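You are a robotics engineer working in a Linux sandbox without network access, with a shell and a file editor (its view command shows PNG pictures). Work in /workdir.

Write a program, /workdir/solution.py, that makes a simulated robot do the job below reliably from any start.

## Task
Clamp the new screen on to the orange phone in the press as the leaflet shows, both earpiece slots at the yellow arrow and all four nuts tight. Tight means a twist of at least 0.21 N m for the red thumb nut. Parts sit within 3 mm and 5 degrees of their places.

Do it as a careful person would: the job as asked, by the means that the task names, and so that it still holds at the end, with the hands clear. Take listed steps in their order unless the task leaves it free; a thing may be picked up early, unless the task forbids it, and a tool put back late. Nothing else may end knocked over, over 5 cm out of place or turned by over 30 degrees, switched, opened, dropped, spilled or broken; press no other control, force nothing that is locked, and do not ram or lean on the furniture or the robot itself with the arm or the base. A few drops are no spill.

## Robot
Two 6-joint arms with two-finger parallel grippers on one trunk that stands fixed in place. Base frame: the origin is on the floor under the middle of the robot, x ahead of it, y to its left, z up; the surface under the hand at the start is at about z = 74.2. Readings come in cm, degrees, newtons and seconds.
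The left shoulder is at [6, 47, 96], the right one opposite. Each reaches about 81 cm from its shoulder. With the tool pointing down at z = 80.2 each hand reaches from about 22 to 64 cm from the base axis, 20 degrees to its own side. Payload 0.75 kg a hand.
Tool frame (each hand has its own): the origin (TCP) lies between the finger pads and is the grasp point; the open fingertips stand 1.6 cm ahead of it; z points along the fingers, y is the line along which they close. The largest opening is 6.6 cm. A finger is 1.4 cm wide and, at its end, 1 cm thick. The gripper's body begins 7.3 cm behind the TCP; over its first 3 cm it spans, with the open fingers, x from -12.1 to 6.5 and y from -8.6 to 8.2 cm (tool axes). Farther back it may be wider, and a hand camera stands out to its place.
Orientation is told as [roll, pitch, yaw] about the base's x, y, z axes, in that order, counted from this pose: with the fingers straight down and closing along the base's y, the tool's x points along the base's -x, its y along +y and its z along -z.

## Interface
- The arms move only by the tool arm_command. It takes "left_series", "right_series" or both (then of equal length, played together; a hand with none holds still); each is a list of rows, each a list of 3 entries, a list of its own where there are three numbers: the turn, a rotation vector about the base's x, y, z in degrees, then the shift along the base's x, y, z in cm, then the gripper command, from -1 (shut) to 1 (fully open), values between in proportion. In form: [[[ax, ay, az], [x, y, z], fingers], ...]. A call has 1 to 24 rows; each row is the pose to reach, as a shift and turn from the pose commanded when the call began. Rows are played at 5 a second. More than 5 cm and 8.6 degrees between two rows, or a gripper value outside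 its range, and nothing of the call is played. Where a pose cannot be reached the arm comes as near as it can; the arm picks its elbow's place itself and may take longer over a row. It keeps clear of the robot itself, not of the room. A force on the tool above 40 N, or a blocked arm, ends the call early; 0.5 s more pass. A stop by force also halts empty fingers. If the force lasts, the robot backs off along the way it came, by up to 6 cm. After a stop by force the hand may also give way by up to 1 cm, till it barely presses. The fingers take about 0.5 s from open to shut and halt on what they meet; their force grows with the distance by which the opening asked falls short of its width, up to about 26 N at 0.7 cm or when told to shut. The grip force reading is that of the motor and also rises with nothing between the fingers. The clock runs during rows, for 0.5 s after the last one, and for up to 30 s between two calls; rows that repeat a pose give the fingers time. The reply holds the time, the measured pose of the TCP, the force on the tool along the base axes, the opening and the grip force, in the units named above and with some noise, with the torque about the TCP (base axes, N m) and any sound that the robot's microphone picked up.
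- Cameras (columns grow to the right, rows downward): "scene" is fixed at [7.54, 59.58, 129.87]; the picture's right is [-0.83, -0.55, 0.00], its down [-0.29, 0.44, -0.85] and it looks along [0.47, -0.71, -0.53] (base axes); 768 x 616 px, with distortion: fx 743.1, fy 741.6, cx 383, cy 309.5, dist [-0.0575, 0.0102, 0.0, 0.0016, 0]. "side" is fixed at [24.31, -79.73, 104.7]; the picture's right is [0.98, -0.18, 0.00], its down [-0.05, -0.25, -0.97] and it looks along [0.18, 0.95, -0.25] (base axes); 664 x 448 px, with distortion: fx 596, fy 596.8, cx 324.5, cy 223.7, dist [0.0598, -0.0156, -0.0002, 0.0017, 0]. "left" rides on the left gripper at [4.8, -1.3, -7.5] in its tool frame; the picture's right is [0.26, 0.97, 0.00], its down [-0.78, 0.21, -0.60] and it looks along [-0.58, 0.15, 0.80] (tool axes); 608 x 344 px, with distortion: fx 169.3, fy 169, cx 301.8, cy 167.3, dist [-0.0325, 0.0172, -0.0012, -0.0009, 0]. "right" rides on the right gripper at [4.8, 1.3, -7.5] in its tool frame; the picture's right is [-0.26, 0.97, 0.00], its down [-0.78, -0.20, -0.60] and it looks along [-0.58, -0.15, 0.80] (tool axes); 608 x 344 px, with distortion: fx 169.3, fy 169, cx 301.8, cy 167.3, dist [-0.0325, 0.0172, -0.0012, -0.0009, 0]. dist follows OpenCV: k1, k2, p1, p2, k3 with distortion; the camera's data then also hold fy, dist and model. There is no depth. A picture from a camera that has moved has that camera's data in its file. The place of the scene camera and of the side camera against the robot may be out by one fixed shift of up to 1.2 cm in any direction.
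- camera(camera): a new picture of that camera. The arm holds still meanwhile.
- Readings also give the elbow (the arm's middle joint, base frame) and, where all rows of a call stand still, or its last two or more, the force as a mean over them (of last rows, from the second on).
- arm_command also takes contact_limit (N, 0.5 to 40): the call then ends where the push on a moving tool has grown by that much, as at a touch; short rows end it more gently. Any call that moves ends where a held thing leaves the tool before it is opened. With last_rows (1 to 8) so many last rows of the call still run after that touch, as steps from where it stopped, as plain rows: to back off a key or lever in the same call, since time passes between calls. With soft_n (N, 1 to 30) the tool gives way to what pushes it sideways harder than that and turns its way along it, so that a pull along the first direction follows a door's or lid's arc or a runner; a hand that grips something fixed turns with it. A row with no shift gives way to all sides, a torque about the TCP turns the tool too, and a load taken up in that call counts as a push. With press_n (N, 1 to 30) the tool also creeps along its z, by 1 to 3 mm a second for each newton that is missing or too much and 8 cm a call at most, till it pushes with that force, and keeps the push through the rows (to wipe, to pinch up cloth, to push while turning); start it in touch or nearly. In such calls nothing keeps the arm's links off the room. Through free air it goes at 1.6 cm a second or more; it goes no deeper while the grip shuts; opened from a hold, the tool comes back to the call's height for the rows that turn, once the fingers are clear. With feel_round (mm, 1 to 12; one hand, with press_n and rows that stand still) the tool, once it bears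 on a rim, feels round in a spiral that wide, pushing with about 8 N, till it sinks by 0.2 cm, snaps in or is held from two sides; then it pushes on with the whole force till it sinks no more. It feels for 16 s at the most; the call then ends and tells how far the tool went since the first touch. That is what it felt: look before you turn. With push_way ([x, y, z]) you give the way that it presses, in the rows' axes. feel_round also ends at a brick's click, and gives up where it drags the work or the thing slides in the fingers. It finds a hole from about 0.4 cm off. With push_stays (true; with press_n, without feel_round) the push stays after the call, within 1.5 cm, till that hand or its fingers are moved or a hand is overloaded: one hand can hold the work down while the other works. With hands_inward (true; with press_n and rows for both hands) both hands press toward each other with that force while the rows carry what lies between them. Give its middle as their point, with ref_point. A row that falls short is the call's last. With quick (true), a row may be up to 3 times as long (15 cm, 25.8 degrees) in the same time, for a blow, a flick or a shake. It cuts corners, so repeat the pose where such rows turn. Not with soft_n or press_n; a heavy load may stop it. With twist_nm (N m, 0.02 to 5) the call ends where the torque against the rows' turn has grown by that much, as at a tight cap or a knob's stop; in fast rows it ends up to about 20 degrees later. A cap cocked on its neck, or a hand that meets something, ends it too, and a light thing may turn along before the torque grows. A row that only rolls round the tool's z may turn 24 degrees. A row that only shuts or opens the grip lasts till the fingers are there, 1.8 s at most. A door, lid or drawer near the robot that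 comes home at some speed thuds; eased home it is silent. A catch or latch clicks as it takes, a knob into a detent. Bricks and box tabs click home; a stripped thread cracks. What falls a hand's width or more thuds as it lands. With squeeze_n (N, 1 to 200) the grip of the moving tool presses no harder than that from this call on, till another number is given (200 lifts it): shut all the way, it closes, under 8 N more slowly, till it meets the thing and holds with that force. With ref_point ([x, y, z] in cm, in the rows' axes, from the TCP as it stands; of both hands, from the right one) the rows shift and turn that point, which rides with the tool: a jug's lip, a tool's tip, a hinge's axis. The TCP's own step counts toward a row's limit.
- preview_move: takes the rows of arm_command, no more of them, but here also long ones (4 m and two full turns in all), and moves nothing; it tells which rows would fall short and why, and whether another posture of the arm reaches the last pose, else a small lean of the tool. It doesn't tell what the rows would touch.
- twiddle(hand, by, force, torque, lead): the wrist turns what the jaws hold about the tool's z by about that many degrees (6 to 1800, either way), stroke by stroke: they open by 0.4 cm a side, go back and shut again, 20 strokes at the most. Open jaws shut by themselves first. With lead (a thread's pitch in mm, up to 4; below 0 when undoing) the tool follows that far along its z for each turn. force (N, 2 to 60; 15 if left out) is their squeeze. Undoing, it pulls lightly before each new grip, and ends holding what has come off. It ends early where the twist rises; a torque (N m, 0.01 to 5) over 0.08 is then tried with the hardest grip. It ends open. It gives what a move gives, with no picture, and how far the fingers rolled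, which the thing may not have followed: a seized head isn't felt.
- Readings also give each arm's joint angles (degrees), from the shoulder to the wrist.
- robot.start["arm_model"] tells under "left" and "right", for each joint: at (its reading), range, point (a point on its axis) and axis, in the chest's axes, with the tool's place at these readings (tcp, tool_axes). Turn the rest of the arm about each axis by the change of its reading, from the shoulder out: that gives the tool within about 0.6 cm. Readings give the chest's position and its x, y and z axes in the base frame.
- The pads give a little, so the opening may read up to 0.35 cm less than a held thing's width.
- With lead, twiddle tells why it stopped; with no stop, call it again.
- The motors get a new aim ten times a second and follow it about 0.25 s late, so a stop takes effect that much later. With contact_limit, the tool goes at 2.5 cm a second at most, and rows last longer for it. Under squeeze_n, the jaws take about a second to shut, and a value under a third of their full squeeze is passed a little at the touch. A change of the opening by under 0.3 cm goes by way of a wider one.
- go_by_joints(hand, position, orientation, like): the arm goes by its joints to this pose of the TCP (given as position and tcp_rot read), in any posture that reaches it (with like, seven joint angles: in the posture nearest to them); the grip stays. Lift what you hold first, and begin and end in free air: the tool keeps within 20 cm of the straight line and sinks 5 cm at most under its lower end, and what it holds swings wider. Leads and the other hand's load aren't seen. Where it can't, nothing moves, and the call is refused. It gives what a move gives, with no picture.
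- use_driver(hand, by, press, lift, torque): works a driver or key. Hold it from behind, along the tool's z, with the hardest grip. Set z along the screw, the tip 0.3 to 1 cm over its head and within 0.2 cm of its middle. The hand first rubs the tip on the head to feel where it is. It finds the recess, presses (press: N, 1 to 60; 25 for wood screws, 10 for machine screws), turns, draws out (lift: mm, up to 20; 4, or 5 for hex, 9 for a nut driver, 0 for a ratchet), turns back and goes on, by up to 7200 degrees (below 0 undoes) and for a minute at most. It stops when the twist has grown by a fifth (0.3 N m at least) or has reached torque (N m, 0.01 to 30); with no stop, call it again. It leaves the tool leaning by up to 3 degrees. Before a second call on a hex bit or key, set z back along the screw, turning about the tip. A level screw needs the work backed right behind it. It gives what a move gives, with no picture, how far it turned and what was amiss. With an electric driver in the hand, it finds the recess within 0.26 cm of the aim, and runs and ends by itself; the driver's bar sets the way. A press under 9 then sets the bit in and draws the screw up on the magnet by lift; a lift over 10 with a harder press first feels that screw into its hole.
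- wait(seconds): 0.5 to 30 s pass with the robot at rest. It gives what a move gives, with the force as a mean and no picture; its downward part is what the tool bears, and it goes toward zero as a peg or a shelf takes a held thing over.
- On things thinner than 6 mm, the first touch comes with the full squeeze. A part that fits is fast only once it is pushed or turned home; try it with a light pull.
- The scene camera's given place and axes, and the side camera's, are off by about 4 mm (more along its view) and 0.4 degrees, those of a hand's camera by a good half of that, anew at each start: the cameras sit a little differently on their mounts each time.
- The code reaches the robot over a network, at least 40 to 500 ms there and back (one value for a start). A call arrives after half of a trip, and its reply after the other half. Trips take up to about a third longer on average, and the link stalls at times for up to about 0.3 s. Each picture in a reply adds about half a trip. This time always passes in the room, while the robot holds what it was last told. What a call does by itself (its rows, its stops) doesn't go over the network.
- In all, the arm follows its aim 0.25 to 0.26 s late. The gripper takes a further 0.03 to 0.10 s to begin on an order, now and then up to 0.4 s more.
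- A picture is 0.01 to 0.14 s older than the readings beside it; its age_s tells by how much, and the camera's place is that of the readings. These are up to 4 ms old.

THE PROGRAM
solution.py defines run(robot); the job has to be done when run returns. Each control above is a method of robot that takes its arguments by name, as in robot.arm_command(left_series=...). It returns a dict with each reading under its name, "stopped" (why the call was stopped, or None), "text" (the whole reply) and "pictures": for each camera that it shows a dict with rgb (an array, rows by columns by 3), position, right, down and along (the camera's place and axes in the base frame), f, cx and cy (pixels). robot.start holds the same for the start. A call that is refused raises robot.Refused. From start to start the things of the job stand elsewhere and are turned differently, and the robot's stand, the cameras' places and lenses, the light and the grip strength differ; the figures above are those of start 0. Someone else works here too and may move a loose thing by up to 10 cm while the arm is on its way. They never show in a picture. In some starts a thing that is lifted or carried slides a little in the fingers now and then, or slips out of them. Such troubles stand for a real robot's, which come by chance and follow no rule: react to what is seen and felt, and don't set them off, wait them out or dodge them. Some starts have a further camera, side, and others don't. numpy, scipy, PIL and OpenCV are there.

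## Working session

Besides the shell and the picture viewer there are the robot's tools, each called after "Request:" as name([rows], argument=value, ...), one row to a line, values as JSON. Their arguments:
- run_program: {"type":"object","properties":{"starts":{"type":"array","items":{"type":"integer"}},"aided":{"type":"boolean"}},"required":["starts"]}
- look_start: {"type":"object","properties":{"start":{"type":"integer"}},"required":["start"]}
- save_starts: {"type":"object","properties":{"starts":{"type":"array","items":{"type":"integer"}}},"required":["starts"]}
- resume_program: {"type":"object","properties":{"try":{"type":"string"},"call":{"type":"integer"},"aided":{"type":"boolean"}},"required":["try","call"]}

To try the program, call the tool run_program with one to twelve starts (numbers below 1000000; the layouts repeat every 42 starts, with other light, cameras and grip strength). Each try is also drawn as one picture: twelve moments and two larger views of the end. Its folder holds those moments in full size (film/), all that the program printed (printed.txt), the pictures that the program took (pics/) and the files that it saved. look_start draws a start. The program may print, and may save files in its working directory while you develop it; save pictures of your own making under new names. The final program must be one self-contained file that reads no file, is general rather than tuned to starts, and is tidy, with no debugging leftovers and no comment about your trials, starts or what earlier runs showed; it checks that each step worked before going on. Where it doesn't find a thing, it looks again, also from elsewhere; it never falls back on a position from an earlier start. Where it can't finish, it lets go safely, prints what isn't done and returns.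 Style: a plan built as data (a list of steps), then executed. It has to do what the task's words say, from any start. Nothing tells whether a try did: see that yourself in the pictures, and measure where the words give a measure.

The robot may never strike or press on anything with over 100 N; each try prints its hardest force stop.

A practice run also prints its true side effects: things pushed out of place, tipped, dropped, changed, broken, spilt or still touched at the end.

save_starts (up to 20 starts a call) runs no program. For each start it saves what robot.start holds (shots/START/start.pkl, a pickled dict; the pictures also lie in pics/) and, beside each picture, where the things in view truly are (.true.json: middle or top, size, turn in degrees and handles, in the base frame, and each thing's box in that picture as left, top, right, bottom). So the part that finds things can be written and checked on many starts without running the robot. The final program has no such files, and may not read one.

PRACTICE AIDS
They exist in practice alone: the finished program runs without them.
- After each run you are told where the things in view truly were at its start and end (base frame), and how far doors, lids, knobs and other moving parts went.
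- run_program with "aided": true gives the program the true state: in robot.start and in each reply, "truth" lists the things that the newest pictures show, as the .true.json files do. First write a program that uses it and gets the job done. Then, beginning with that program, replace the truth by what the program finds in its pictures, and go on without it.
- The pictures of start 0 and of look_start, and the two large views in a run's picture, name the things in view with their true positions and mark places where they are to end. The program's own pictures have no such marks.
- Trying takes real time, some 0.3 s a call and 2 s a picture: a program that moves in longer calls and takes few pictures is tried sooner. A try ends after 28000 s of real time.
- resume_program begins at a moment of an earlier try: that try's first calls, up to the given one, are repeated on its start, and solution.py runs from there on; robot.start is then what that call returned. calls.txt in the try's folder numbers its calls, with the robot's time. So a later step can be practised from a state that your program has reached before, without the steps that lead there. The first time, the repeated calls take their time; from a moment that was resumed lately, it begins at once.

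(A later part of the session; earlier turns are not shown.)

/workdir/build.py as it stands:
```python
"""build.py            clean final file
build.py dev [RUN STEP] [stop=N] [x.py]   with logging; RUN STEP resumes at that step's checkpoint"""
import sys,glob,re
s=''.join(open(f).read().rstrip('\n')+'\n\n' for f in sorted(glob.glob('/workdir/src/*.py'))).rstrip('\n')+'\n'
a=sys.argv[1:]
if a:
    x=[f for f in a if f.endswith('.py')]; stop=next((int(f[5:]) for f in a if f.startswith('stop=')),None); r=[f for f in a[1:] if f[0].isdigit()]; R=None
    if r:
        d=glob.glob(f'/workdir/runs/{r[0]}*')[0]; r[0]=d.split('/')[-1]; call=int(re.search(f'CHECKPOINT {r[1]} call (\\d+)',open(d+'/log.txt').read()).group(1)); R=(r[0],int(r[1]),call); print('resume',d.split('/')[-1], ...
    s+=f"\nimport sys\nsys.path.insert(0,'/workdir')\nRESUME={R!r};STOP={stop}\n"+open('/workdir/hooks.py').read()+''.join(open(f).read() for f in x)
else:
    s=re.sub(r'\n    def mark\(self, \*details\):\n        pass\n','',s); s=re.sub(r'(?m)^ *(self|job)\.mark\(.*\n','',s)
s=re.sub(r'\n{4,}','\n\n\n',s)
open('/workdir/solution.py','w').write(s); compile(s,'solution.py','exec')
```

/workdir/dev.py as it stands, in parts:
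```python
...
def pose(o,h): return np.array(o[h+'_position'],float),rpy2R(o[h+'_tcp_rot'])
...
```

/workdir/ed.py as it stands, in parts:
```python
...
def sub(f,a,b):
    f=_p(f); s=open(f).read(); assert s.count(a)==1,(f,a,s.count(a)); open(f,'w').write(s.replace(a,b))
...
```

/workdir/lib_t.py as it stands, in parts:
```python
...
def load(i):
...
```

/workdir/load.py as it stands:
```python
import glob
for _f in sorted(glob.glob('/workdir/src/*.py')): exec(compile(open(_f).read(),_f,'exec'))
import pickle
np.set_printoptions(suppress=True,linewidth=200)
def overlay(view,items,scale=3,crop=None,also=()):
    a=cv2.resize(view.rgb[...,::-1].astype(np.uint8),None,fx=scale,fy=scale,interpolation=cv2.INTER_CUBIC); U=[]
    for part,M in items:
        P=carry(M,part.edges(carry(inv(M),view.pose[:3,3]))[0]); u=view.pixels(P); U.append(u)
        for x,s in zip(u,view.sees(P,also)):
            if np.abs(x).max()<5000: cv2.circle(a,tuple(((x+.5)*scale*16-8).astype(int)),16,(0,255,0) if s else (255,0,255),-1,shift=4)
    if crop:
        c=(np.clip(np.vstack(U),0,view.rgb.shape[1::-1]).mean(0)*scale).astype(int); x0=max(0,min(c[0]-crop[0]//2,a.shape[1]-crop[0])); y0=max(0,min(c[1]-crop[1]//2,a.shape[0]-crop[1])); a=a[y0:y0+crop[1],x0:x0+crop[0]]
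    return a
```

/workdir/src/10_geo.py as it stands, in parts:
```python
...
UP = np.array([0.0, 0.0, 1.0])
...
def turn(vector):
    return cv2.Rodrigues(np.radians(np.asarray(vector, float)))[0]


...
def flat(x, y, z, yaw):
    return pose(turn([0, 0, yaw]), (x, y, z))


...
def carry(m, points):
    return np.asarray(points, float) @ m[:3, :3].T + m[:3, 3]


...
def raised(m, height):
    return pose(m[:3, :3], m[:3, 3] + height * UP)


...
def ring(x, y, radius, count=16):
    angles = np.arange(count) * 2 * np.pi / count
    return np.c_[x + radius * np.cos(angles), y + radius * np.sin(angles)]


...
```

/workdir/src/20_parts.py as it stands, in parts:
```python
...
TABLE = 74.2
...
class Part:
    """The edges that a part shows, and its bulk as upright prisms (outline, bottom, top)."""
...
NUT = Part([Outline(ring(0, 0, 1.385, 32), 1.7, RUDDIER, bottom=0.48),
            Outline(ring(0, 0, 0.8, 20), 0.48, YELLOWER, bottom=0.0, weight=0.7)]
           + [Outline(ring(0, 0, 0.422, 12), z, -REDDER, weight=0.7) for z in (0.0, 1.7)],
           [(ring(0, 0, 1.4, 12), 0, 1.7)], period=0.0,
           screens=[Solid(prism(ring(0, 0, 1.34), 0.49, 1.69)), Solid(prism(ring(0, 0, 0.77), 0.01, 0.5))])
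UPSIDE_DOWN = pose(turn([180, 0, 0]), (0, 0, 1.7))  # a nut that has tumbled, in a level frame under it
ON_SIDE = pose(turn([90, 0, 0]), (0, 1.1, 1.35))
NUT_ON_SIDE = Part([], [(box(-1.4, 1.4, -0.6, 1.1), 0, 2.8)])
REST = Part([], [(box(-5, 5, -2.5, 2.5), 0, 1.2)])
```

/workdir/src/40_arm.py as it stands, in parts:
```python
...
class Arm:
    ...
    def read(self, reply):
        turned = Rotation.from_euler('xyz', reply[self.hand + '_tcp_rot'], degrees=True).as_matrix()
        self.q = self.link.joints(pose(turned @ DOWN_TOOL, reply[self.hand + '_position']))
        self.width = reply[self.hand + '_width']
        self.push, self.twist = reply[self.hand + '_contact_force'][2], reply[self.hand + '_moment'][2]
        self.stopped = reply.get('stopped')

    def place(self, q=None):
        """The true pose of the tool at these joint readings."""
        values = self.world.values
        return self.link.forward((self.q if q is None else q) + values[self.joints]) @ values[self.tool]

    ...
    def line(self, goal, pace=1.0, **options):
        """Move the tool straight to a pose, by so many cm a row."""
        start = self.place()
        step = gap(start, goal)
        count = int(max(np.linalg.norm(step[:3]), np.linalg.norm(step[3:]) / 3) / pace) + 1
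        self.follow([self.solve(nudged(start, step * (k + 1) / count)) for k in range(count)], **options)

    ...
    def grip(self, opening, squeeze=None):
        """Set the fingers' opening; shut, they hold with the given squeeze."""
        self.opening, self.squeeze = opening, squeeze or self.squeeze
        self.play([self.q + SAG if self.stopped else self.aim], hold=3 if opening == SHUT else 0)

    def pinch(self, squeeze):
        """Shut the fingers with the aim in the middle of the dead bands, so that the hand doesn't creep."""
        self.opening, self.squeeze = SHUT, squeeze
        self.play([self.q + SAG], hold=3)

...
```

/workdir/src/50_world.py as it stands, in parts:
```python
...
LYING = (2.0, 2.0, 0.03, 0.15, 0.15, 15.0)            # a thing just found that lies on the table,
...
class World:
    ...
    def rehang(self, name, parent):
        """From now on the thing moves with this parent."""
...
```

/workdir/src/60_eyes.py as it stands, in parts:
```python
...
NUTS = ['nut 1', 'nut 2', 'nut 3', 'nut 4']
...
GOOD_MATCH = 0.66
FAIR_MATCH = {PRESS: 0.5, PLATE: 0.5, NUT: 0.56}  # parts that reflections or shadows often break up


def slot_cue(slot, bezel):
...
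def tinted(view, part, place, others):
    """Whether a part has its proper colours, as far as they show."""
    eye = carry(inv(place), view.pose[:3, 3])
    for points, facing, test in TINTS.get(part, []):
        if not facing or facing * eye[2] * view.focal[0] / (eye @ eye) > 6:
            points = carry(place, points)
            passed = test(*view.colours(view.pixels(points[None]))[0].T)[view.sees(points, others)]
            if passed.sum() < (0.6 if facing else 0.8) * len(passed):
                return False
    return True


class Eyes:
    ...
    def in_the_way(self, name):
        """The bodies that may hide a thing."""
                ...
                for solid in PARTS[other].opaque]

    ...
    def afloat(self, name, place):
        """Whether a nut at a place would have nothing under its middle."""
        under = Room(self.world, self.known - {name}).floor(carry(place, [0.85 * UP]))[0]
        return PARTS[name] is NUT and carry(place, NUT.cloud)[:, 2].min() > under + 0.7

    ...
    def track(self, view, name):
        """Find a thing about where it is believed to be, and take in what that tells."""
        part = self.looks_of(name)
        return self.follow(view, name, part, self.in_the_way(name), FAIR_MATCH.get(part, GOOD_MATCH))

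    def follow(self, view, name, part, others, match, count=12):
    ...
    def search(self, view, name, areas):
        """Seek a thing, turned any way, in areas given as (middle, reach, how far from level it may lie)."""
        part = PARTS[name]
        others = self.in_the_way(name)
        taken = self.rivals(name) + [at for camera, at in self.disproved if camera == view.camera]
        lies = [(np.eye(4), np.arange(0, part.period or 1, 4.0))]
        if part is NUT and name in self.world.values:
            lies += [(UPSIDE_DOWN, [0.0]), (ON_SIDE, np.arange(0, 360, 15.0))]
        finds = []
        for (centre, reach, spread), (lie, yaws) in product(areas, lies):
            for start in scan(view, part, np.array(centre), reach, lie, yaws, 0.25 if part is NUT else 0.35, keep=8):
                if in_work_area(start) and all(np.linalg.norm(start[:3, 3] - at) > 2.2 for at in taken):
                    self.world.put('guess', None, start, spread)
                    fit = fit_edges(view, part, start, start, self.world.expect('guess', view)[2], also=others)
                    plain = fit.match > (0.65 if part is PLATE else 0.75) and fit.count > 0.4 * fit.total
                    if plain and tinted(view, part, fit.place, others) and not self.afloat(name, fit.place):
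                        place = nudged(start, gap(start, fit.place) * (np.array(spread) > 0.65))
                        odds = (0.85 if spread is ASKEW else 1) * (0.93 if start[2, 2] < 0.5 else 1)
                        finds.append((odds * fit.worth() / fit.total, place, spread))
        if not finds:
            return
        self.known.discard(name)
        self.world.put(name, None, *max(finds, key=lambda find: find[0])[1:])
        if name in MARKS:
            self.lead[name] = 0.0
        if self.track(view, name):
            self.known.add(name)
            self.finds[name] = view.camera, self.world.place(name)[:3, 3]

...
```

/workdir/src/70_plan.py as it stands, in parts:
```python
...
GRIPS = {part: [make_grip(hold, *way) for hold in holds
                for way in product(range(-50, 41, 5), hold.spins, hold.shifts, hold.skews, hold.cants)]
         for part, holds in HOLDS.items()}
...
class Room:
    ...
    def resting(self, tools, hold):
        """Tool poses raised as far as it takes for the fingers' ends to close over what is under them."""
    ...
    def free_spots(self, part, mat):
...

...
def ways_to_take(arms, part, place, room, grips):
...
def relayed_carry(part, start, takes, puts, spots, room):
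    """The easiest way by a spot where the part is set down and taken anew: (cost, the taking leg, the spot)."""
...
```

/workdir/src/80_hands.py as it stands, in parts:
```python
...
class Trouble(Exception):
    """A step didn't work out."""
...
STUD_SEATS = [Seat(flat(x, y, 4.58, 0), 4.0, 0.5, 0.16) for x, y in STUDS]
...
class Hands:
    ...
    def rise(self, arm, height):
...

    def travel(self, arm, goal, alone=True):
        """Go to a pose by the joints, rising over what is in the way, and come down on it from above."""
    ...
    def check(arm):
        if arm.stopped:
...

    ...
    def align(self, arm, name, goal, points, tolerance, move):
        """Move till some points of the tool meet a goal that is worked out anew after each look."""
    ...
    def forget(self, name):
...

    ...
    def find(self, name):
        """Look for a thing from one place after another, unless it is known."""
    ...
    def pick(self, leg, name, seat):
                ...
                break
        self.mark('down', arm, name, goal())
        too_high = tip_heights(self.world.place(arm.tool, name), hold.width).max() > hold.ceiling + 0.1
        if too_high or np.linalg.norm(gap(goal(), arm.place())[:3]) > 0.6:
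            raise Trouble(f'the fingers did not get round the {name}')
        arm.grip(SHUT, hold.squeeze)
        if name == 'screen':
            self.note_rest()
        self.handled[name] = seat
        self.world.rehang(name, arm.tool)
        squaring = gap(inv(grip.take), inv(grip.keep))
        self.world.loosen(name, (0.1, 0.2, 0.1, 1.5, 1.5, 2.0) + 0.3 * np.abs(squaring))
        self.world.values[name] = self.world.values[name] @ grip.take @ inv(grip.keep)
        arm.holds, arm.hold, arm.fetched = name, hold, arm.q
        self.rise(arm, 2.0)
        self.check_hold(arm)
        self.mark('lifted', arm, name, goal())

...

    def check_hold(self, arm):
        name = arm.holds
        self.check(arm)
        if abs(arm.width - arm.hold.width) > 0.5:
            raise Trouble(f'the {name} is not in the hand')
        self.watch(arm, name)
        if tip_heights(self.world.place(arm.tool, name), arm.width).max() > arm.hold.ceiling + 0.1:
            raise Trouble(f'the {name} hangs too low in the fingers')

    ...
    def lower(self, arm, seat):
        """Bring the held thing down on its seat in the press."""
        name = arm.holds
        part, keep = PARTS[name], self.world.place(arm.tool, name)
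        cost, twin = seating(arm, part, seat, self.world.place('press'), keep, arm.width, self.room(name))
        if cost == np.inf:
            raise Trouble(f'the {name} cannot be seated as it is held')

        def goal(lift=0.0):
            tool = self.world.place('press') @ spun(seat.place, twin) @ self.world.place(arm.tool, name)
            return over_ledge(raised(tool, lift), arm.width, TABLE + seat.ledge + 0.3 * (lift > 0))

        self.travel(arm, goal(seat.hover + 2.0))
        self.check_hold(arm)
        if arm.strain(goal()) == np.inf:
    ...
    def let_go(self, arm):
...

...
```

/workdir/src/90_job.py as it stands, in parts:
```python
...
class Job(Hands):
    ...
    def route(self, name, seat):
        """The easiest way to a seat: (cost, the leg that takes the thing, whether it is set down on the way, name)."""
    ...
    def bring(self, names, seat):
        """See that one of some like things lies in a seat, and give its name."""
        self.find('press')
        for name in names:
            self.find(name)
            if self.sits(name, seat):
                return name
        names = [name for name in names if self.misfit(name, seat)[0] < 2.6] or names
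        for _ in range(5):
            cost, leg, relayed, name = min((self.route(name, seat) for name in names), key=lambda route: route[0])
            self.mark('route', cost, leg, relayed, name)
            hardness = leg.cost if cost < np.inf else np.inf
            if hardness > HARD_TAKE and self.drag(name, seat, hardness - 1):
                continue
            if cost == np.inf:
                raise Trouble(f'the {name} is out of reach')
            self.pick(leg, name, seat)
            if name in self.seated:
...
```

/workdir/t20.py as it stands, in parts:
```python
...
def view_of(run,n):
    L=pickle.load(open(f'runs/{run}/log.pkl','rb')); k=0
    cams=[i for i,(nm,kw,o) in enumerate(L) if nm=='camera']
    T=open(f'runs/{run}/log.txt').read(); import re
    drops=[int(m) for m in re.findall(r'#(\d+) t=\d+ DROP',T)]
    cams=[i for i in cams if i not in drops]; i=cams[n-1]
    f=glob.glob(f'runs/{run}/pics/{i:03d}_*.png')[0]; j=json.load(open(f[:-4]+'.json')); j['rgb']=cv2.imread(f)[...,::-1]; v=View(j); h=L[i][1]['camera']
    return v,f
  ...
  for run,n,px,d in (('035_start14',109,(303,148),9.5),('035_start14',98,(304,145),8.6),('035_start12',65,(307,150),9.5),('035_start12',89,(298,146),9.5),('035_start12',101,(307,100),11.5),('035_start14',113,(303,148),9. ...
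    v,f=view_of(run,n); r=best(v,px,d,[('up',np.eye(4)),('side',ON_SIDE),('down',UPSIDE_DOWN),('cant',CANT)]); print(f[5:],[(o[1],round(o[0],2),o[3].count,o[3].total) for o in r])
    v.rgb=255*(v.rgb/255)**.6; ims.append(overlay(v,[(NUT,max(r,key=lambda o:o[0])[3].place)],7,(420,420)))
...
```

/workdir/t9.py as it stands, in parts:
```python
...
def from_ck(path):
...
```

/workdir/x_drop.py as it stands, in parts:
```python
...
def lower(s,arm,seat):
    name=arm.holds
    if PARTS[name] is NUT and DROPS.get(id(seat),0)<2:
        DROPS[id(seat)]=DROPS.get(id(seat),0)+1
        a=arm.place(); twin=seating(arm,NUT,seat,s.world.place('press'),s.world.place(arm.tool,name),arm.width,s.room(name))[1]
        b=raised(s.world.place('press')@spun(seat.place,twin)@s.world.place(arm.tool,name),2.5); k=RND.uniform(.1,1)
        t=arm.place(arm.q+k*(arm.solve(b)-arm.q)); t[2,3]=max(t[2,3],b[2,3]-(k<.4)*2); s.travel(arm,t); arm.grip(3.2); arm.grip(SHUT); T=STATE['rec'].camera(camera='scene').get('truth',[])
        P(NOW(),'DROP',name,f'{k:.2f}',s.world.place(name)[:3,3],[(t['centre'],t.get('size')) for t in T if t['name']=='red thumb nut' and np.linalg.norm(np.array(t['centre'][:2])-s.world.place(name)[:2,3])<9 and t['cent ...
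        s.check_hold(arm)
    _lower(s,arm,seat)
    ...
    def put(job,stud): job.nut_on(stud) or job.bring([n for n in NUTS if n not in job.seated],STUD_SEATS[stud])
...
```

View /workdir/v.png

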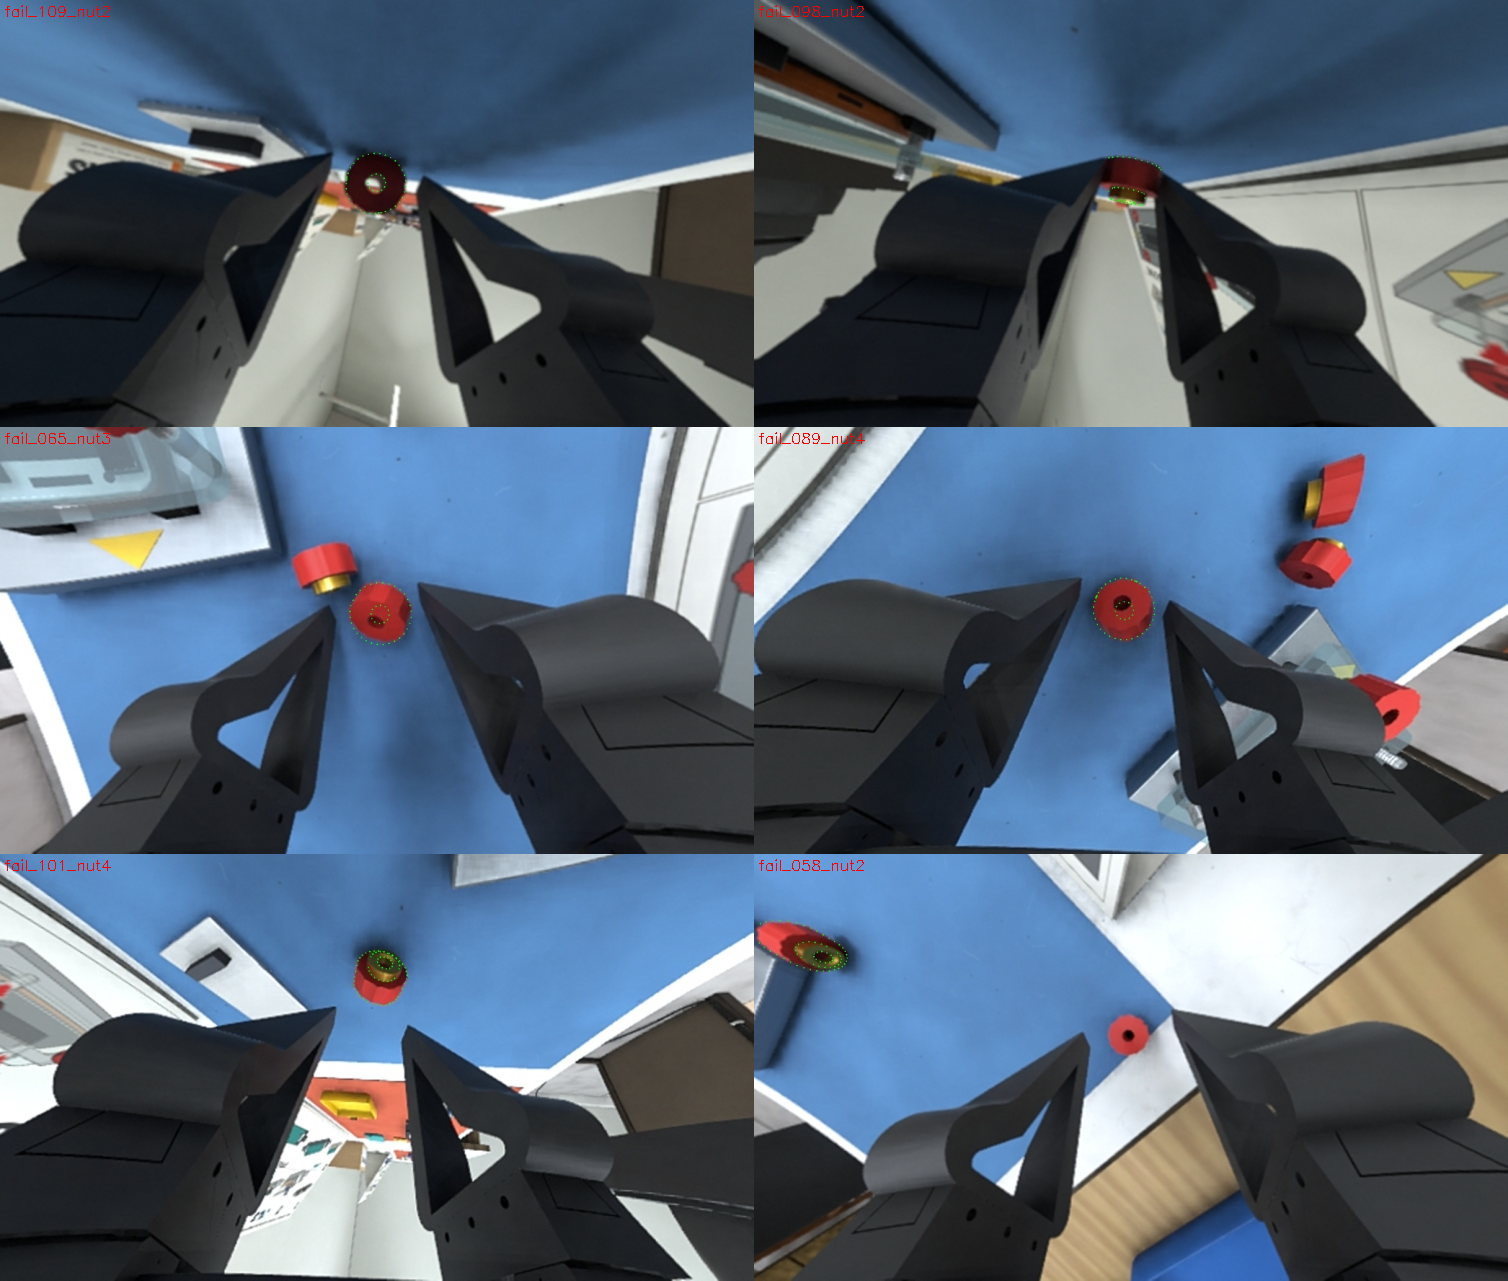

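```bash
cd /workdir; sed -i 's/{i:03d}_/{i+1:03d}_/' t20.py; sed -i 's/round(o\[0\],2)/round(float(o[0]),2)/' t20.py; python t20.py && cp v.png v2.png
```

```text
Traceback (most recent call last):
  File "/workdir/t20.py", line 21, in <module>
    v,f=view_of(run,n); r=best(v,px,d,[('up',np.eye(4)),('side',ON_SIDE),('down',UPSIDE_DOWN),('cant',CANT)]); print(f[5:],[(o[1],round(float(o[0]),2),o[3].count,o[3].total) for o in r])
        ~~~~~~~^^^^^^^
  File "/workdir/t20.py", line 9, in view_of
    f=glob.glob(f'runs/{run}/pics/{i+1:03d}_*.png')[0]; j=json.load(open(f[:-4]+'.json')); j['rgb']=cv2.imread(f)[...,::-1]; v=View(j); h=L[i][1]['camera']
      ~~~~~~~~~~~~~~~~~~~~~~~~~~~~~~~~~~~~~~~~~~~~~^^^
IndexError: list index out of range
```

```bash
cd /workdir; ls runs/035_start14/pics/*.png | sed 's/.*\///' | tr '\n' ' ' | cut -c1-1500 | tail -c 700; echo; ls runs/035_start14/pics/*.png | wc -l;  python - <<'E'
import pickle
L=pickle.load(open('runs/035_start14/log.pkl','rb')); c=[i for i,(nm,kw,o) in enumerate(L) if nm=='camera']; print(len(c),c[-25:])
E
```

```text
209_left.png 212_left.png 220_scene.png 224_left.png 229_scene.png 232_right.png 234_right.png 240_right.png 243_right.png 247_right.png 252_right.png 257_left.png 259_left.png 265_left.png 268_left.png 274_scene.png 278_left.png 281_left.png 284_left.png 287_left.png 290_left.png 296_left.png 298_left.png 301_left.png 304_left.png 308_right.png 310_right.png 316_right.png 319_right.png 324_scene.png 328_right.png 332_scene.png 335_left.png 337_left.png 342_left.png 344_left.png 348_left.png 354_scene.png 358_left.png 362_scene.png 363_side.png 366_left.png 368_left.png 373_left.png 375_left.png 378_left.png 381_left.png 385_left.png 389_left.png 393_left.png 395_left.png 399_left.png 402_l

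135
131 [349, 351, 354, 357, 361, 365, 369, 371, 375, 379, 381, 383, 386, 390, 392, 394, 398, 402, 404, 406, 411, 415, 417, 419, 422]
```

```bash
cd /workdir; python - <<'E'
s=open('t20.py').read()
s=s.replace("cams=[i for i in cams if i not in drops]; i=cams[n-1]","files=sorted((f for f in glob.glob(f'runs/{run}/pics/*.png') if '/000_' not in f),key=lambda f:int(f.split('/')[-1].split('_')[0])); assert len(files)==len(cams),(len(files),len(cams)); f=[f for f,i in zip(files,cams) if i not in drops][n-1]; i=cams[0]")
s=s.replace("f=glob.glob(f'runs/{run}/pics/{i+1:03d}_*.png')[0]; ","")
open('t20.py','w').write(s)
E
python t20.py
```

```text
035_start14/pics/420_left.png [('up', 0.28, 16, 60), ('side', 0.47, 22, 50), ('down', 0.16, 9, 63), ('cant', 0.41, 19, 50)]
035_start14/pics/381_left.png [('up', 0.36, 21, 59), ('side', 0.28, 19, 68), ('down', 0.54, 31, 63), ('cant', 0.32, 20, 59)]
035_start12/pics/268_right.png [('up', 0.48, 20, 44), ('side', 0.41, 19, 45), ('down', 0.41, 23, 64), ('cant', 1.0, 50, 50)]
035_start12/pics/340_left.png [('up', 0.57, 27, 50), ('side', 0.39, 24, 59), ('down', 0.55, 34, 70), ('cant', 0.89, 43, 50)]
035_start12/pics/392_left.png [('up', 0.61, 29, 50), ('side', 0.8, 39, 50), ('down', 0.49, 31, 70), ('cant', 0.66, 32, 50)]
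035_start14/pics/432_left.png [('up', 0.3, 16, 60), ('side', 0.47, 22, 50), ('down', 0.13, 7, 63), ('cant', 0.47, 22, 50)]
```

View /workdir/v.png

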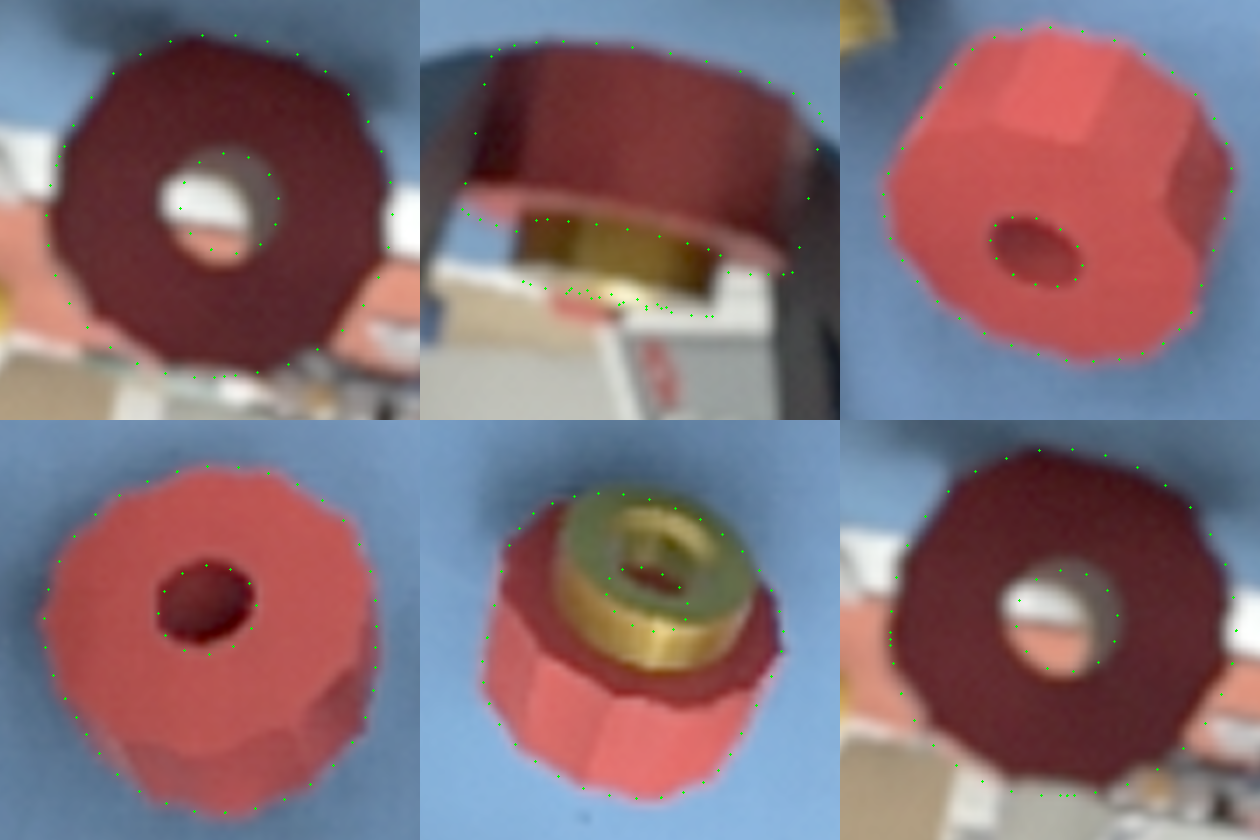

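```bash
cd /workdir; cat > e.py <<'E'
from ed import *
sub('20_parts.py',"""NUT_ON_SIDE = Part""","""CANTED = pose(turn([38.7, 0, 0]), (0, 0.53, 0.5))  # on the edges of its collar and its rim
NUT_MIDDLE = 0.85 * UP
NUT_WITH_ROOM = Part([], [(ring(0, 0, 3.5, 8), 0, 2.8)], period=0.0)
NUT_ON_SIDE = Part""")
sub('60_eyes.py',"[(UPSIDE_DOWN, [0.0]), (ON_SIDE, np.arange(0, 360, 15.0))]","[(UPSIDE_DOWN, [0.0]), (ON_SIDE, np.arange(0, 360, 15.0)), (CANTED, np.arange(0, 360, 20.0))]")
sub('60_eyes.py',"start[2, 2] < 0.5 else 1","start[2, 2] < 0.9 else 1")
sub('60_eyes.py',"carry(place, [0.85 * UP])","carry(place, [NUT_MIDDLE])")
sub('60_eyes.py',"(0.6 if facing else 0.8) * len(passed)","(0.6 if part is NUT else 0.8) * len(passed)")
sub('60_eyes.py',"""        return self.follow(view, name, part, self.in_the_way(name), FAIR_MATCH.get(part, GOOD_MATCH))""","""        tumbled = self.world.place(name)[2, 2] < 0.5
        match = TUMBLED_MATCH if tumbled else FAIR_MATCH.get(part, GOOD_MATCH)
        return self.follow(view, name, part, self.in_the_way(name), match)""")
sub('60_eyes.py',"""often break up
""","""often break up
TUMBLED_MATCH = 0.4                               # a tumbled nut is seen against the room, and often dark
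""")
sub('80_hands.py',"""    def check_hold(self, arm):""","""    def dislodge(self, name, seat):
        \"\"\"Pinch a nut that offers no proper hold, however it lies, and leave it where there is more room.\"\"\"
        def as_upright():
            return pose(at=carry(self.world.place(name), NUT_MIDDLE) - 1.15 * UP)

        room = self.room(name)
        leg = min(ways_to_take(self.arms.values(), NUT, as_upright(), room, GRIPS[NUT]), key=lambda leg: leg.cost)
        arm, take = leg.arm, flat(0, 0, 0, leg.twin) @ leg.grip.take
        spot = relayed_carry(NUT, as_upright(), [leg], [leg], room.free_spots(NUT_WITH_ROOM, self.mat), room)[2]
        if spot is None:
            raise Trouble(f'the {name} is out of reach')

        def goal(lift=2.8):
            return raised(room.resting(as_upright() @ take, leg.grip.hold), lift)

        arm.opening = leg.grip.hold.opening
        self.travel(arm, goal(5))
        self.align(arm, name, goal, [(0, 0, 1.6)], 0.2, arm.line)
        arm.line(goal(0), pace=0.5, free=False)
        self.check(arm)
        arm.pinch(leg.grip.hold.squeeze)
        self.take_over(arm, name, seat, replace(leg.grip.hold, width=arm.width))
        self.rise(arm, 2.0)
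        self.travel(arm, raised(spot @ leg.grip.keep, 2.5))
        arm.line(raised(spot @ leg.grip.keep, 0.2), pace=0.5, free=False)
        self.forget(self.let_go(arm))
        self.find(name)

    def take_over(self, arm, name, seat, hold):
        \"\"\"From now on a thing moves with the fingers that have shut on it.\"\"\"
        self.handled[name] = seat
        self.world.rehang(name, arm.tool)
        arm.holds, arm.hold, arm.fetched = name, hold, arm.q

    def check_hold(self, arm):""")
sub('80_hands.py',"""        self.handled[name] = seat
        self.world.rehang(name, arm.tool)
        squaring""","""        self.take_over(arm, name, seat, hold)
        squaring""")
sub('80_hands.py',"""        arm.holds, arm.hold, arm.fetched = name, hold, arm.q
        self.rise(arm, 2.0)
        self.check_hold""","""        self.rise(arm, 2.0)
        self.check_hold""")
sub('90_job.py',"""            if cost == np.inf:
                raise""","""            if cost == np.inf and name in NUTS:
                self.dislodge(name, seat)
                continue
            if cost == np.inf:
                raise""")
sub('90_job.py',"for _ in range(5):\n            cost","for _ in range(6):\n            cost")
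E
python e.py; cat > t21.py <<'E'
from t9 import *
job=from_ck('runs/035_start12/ck_7.pkl') if 0 else from_ck(sorted(glob.glob('runs/035_start12/ck_[0-9].pkl'))[-1]); w=job.world
w.put('nut 2',None,flat(48.2,-2.5,TABLE,12)@ON_SIDE,LYING); w.put('nut 3',None,flat(50.6,-4.4,TABLE,200)@CANTED,LYING)
import time
for n in('nut 2','nut 3'):
    t=time.time(); r=job.route(n,STUD_SEATS[2]); print(n,r[0],r[1].grip.lean,r[2],time.time()-t)
    up=pose(at=carry(w.place(n),NUT_MIDDLE)-1.15*UP); room=job.room(n)
    leg=min(ways_to_take(job.arms.values(),NUT,up,room,GRIPS[NUT]),key=lambda l:l.cost); print(leg.cost,leg.grip.lean,leg.twin,relayed_carry(NUT,up,[leg],[leg],room.free_spots(NUT_WITH_ROOM,job.mat),room)[2])
E
python t21.py; sed -i 's/DROPS.get(id(seat),0)<2/DROPS.get(id(seat),0)<1/; s/k=RND.uniform(.1,1)/k=RND.uniform(.4,.9)/' x_drop.py; python build.py dev x_drop.py
```

```text
nut 2 12.92793620689896 70 True 0.24011826515197754
1.78077963497471 15 270 [[-1.  -0.   0.  44. ]
 [ 0.  -1.   0.  -8. ]
 [ 0.   0.   1.  74.2]
 [ 0.   0.   0.   1. ]]
nut 3 7.228077631934816 -45 False 0.5449767112731934
2.0913941657819692 -20 90 [[  0.   -1.    0.   48. ]
 [  1.    0.    0.  -10. ]
 [  0.    0.    1.   74.2]
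 [  0.    0.    0.    1. ]]
```

```bash
cd /workdir; ls; wc -l src/*.py solution.py; cat build.py
```

```text
__pycache__
a.txt
b.txt
build.py
bundle.py
calls.py
dev.py
e.py
ed.py
hooks.py
job_old.py
kin0.py
lg
lib_t.py
load.py
m1.py
m2.py
m3.py
m4.py
m5.py
m6.py
m7.py
m8.py
m9.py
m9b.py
mont.py
o1.txt
o2.txt
pics
refine.py
runs
shots
sm
solution.py
src
src_old1
src_old2
src_old3
src_old4
start0
t1.py
t10.py
t11.py
t12.py
t13.py
t14.py
t15.py
t16.py
t17.py
t18.py
t19.py
t2.py
t20.py
t21.py
t3.py
t4.py
t5.py
t6.py
t7.py
t8.py
t9.py
t_edge.py
v
v.png
vis0.py
x1.py
x2.py
x3.py
x_check.py
x_drag.py
x_drop.py
x_fine.py
x_tight.py
x_tumble.py
   162 src/10_geo.py
   154 src/20_parts.py
   172 src/30_vision.py
   223 src/40_arm.py
    98 src/50_world.py
   203 src/60_eyes.py
   307 src/70_plan.py
   453 src/80_hands.py
   304 src/90_job.py
  2209 solution.py
  4285 total
"""build.py            clean final file
build.py dev [RUN STEP] [stop=N] [x.py]   with logging; RUN STEP resumes at that step's checkpoint"""
import sys,glob,re
s=''.join(open(f).read().rstrip('\n')+'\n\n' for f in sorted(glob.glob('/workdir/src/*.py'))).rstrip('\n')+'\n'
a=sys.argv[1:]
if a:
    x=[f for f in a if f.endswith('.py')]; stop=next((int(f[5:]) for f in a if f.startswith('stop=')),None); r=[f for f in a[1:] if f[0].isdigit()]; R=None
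    if r:
        d=glob.glob(f'/workdir/runs/{r[0]}*')[0]; r[0]=d.split('/')[-1]; call=int(re.search(f'CHECKPOINT {r[1]} call (\\d+)',open(d+'/log.txt').read()).group(1)); R=(r[0],int(r[1]),call); print('resume',d.split('/')[-1],call)
    s+=f"\nimport sys\nsys.path.insert(0,'/workdir')\nRESUME={R!r};STOP={stop}\n"+open('/workdir/hooks.py').read()+''.join(open(f).read() for f in x)
else:
    s=re.sub(r'\n    def mark\(self, \*details\):\n        pass\n','',s); s=re.sub(r'(?m)^ *(self|job)\.mark\(.*\n','',s)
s=re.sub(r'\n{4,}','\n\n\n',s)
open('/workdir/solution.py','w').write(s); compile(s,'solution.py','exec')
```

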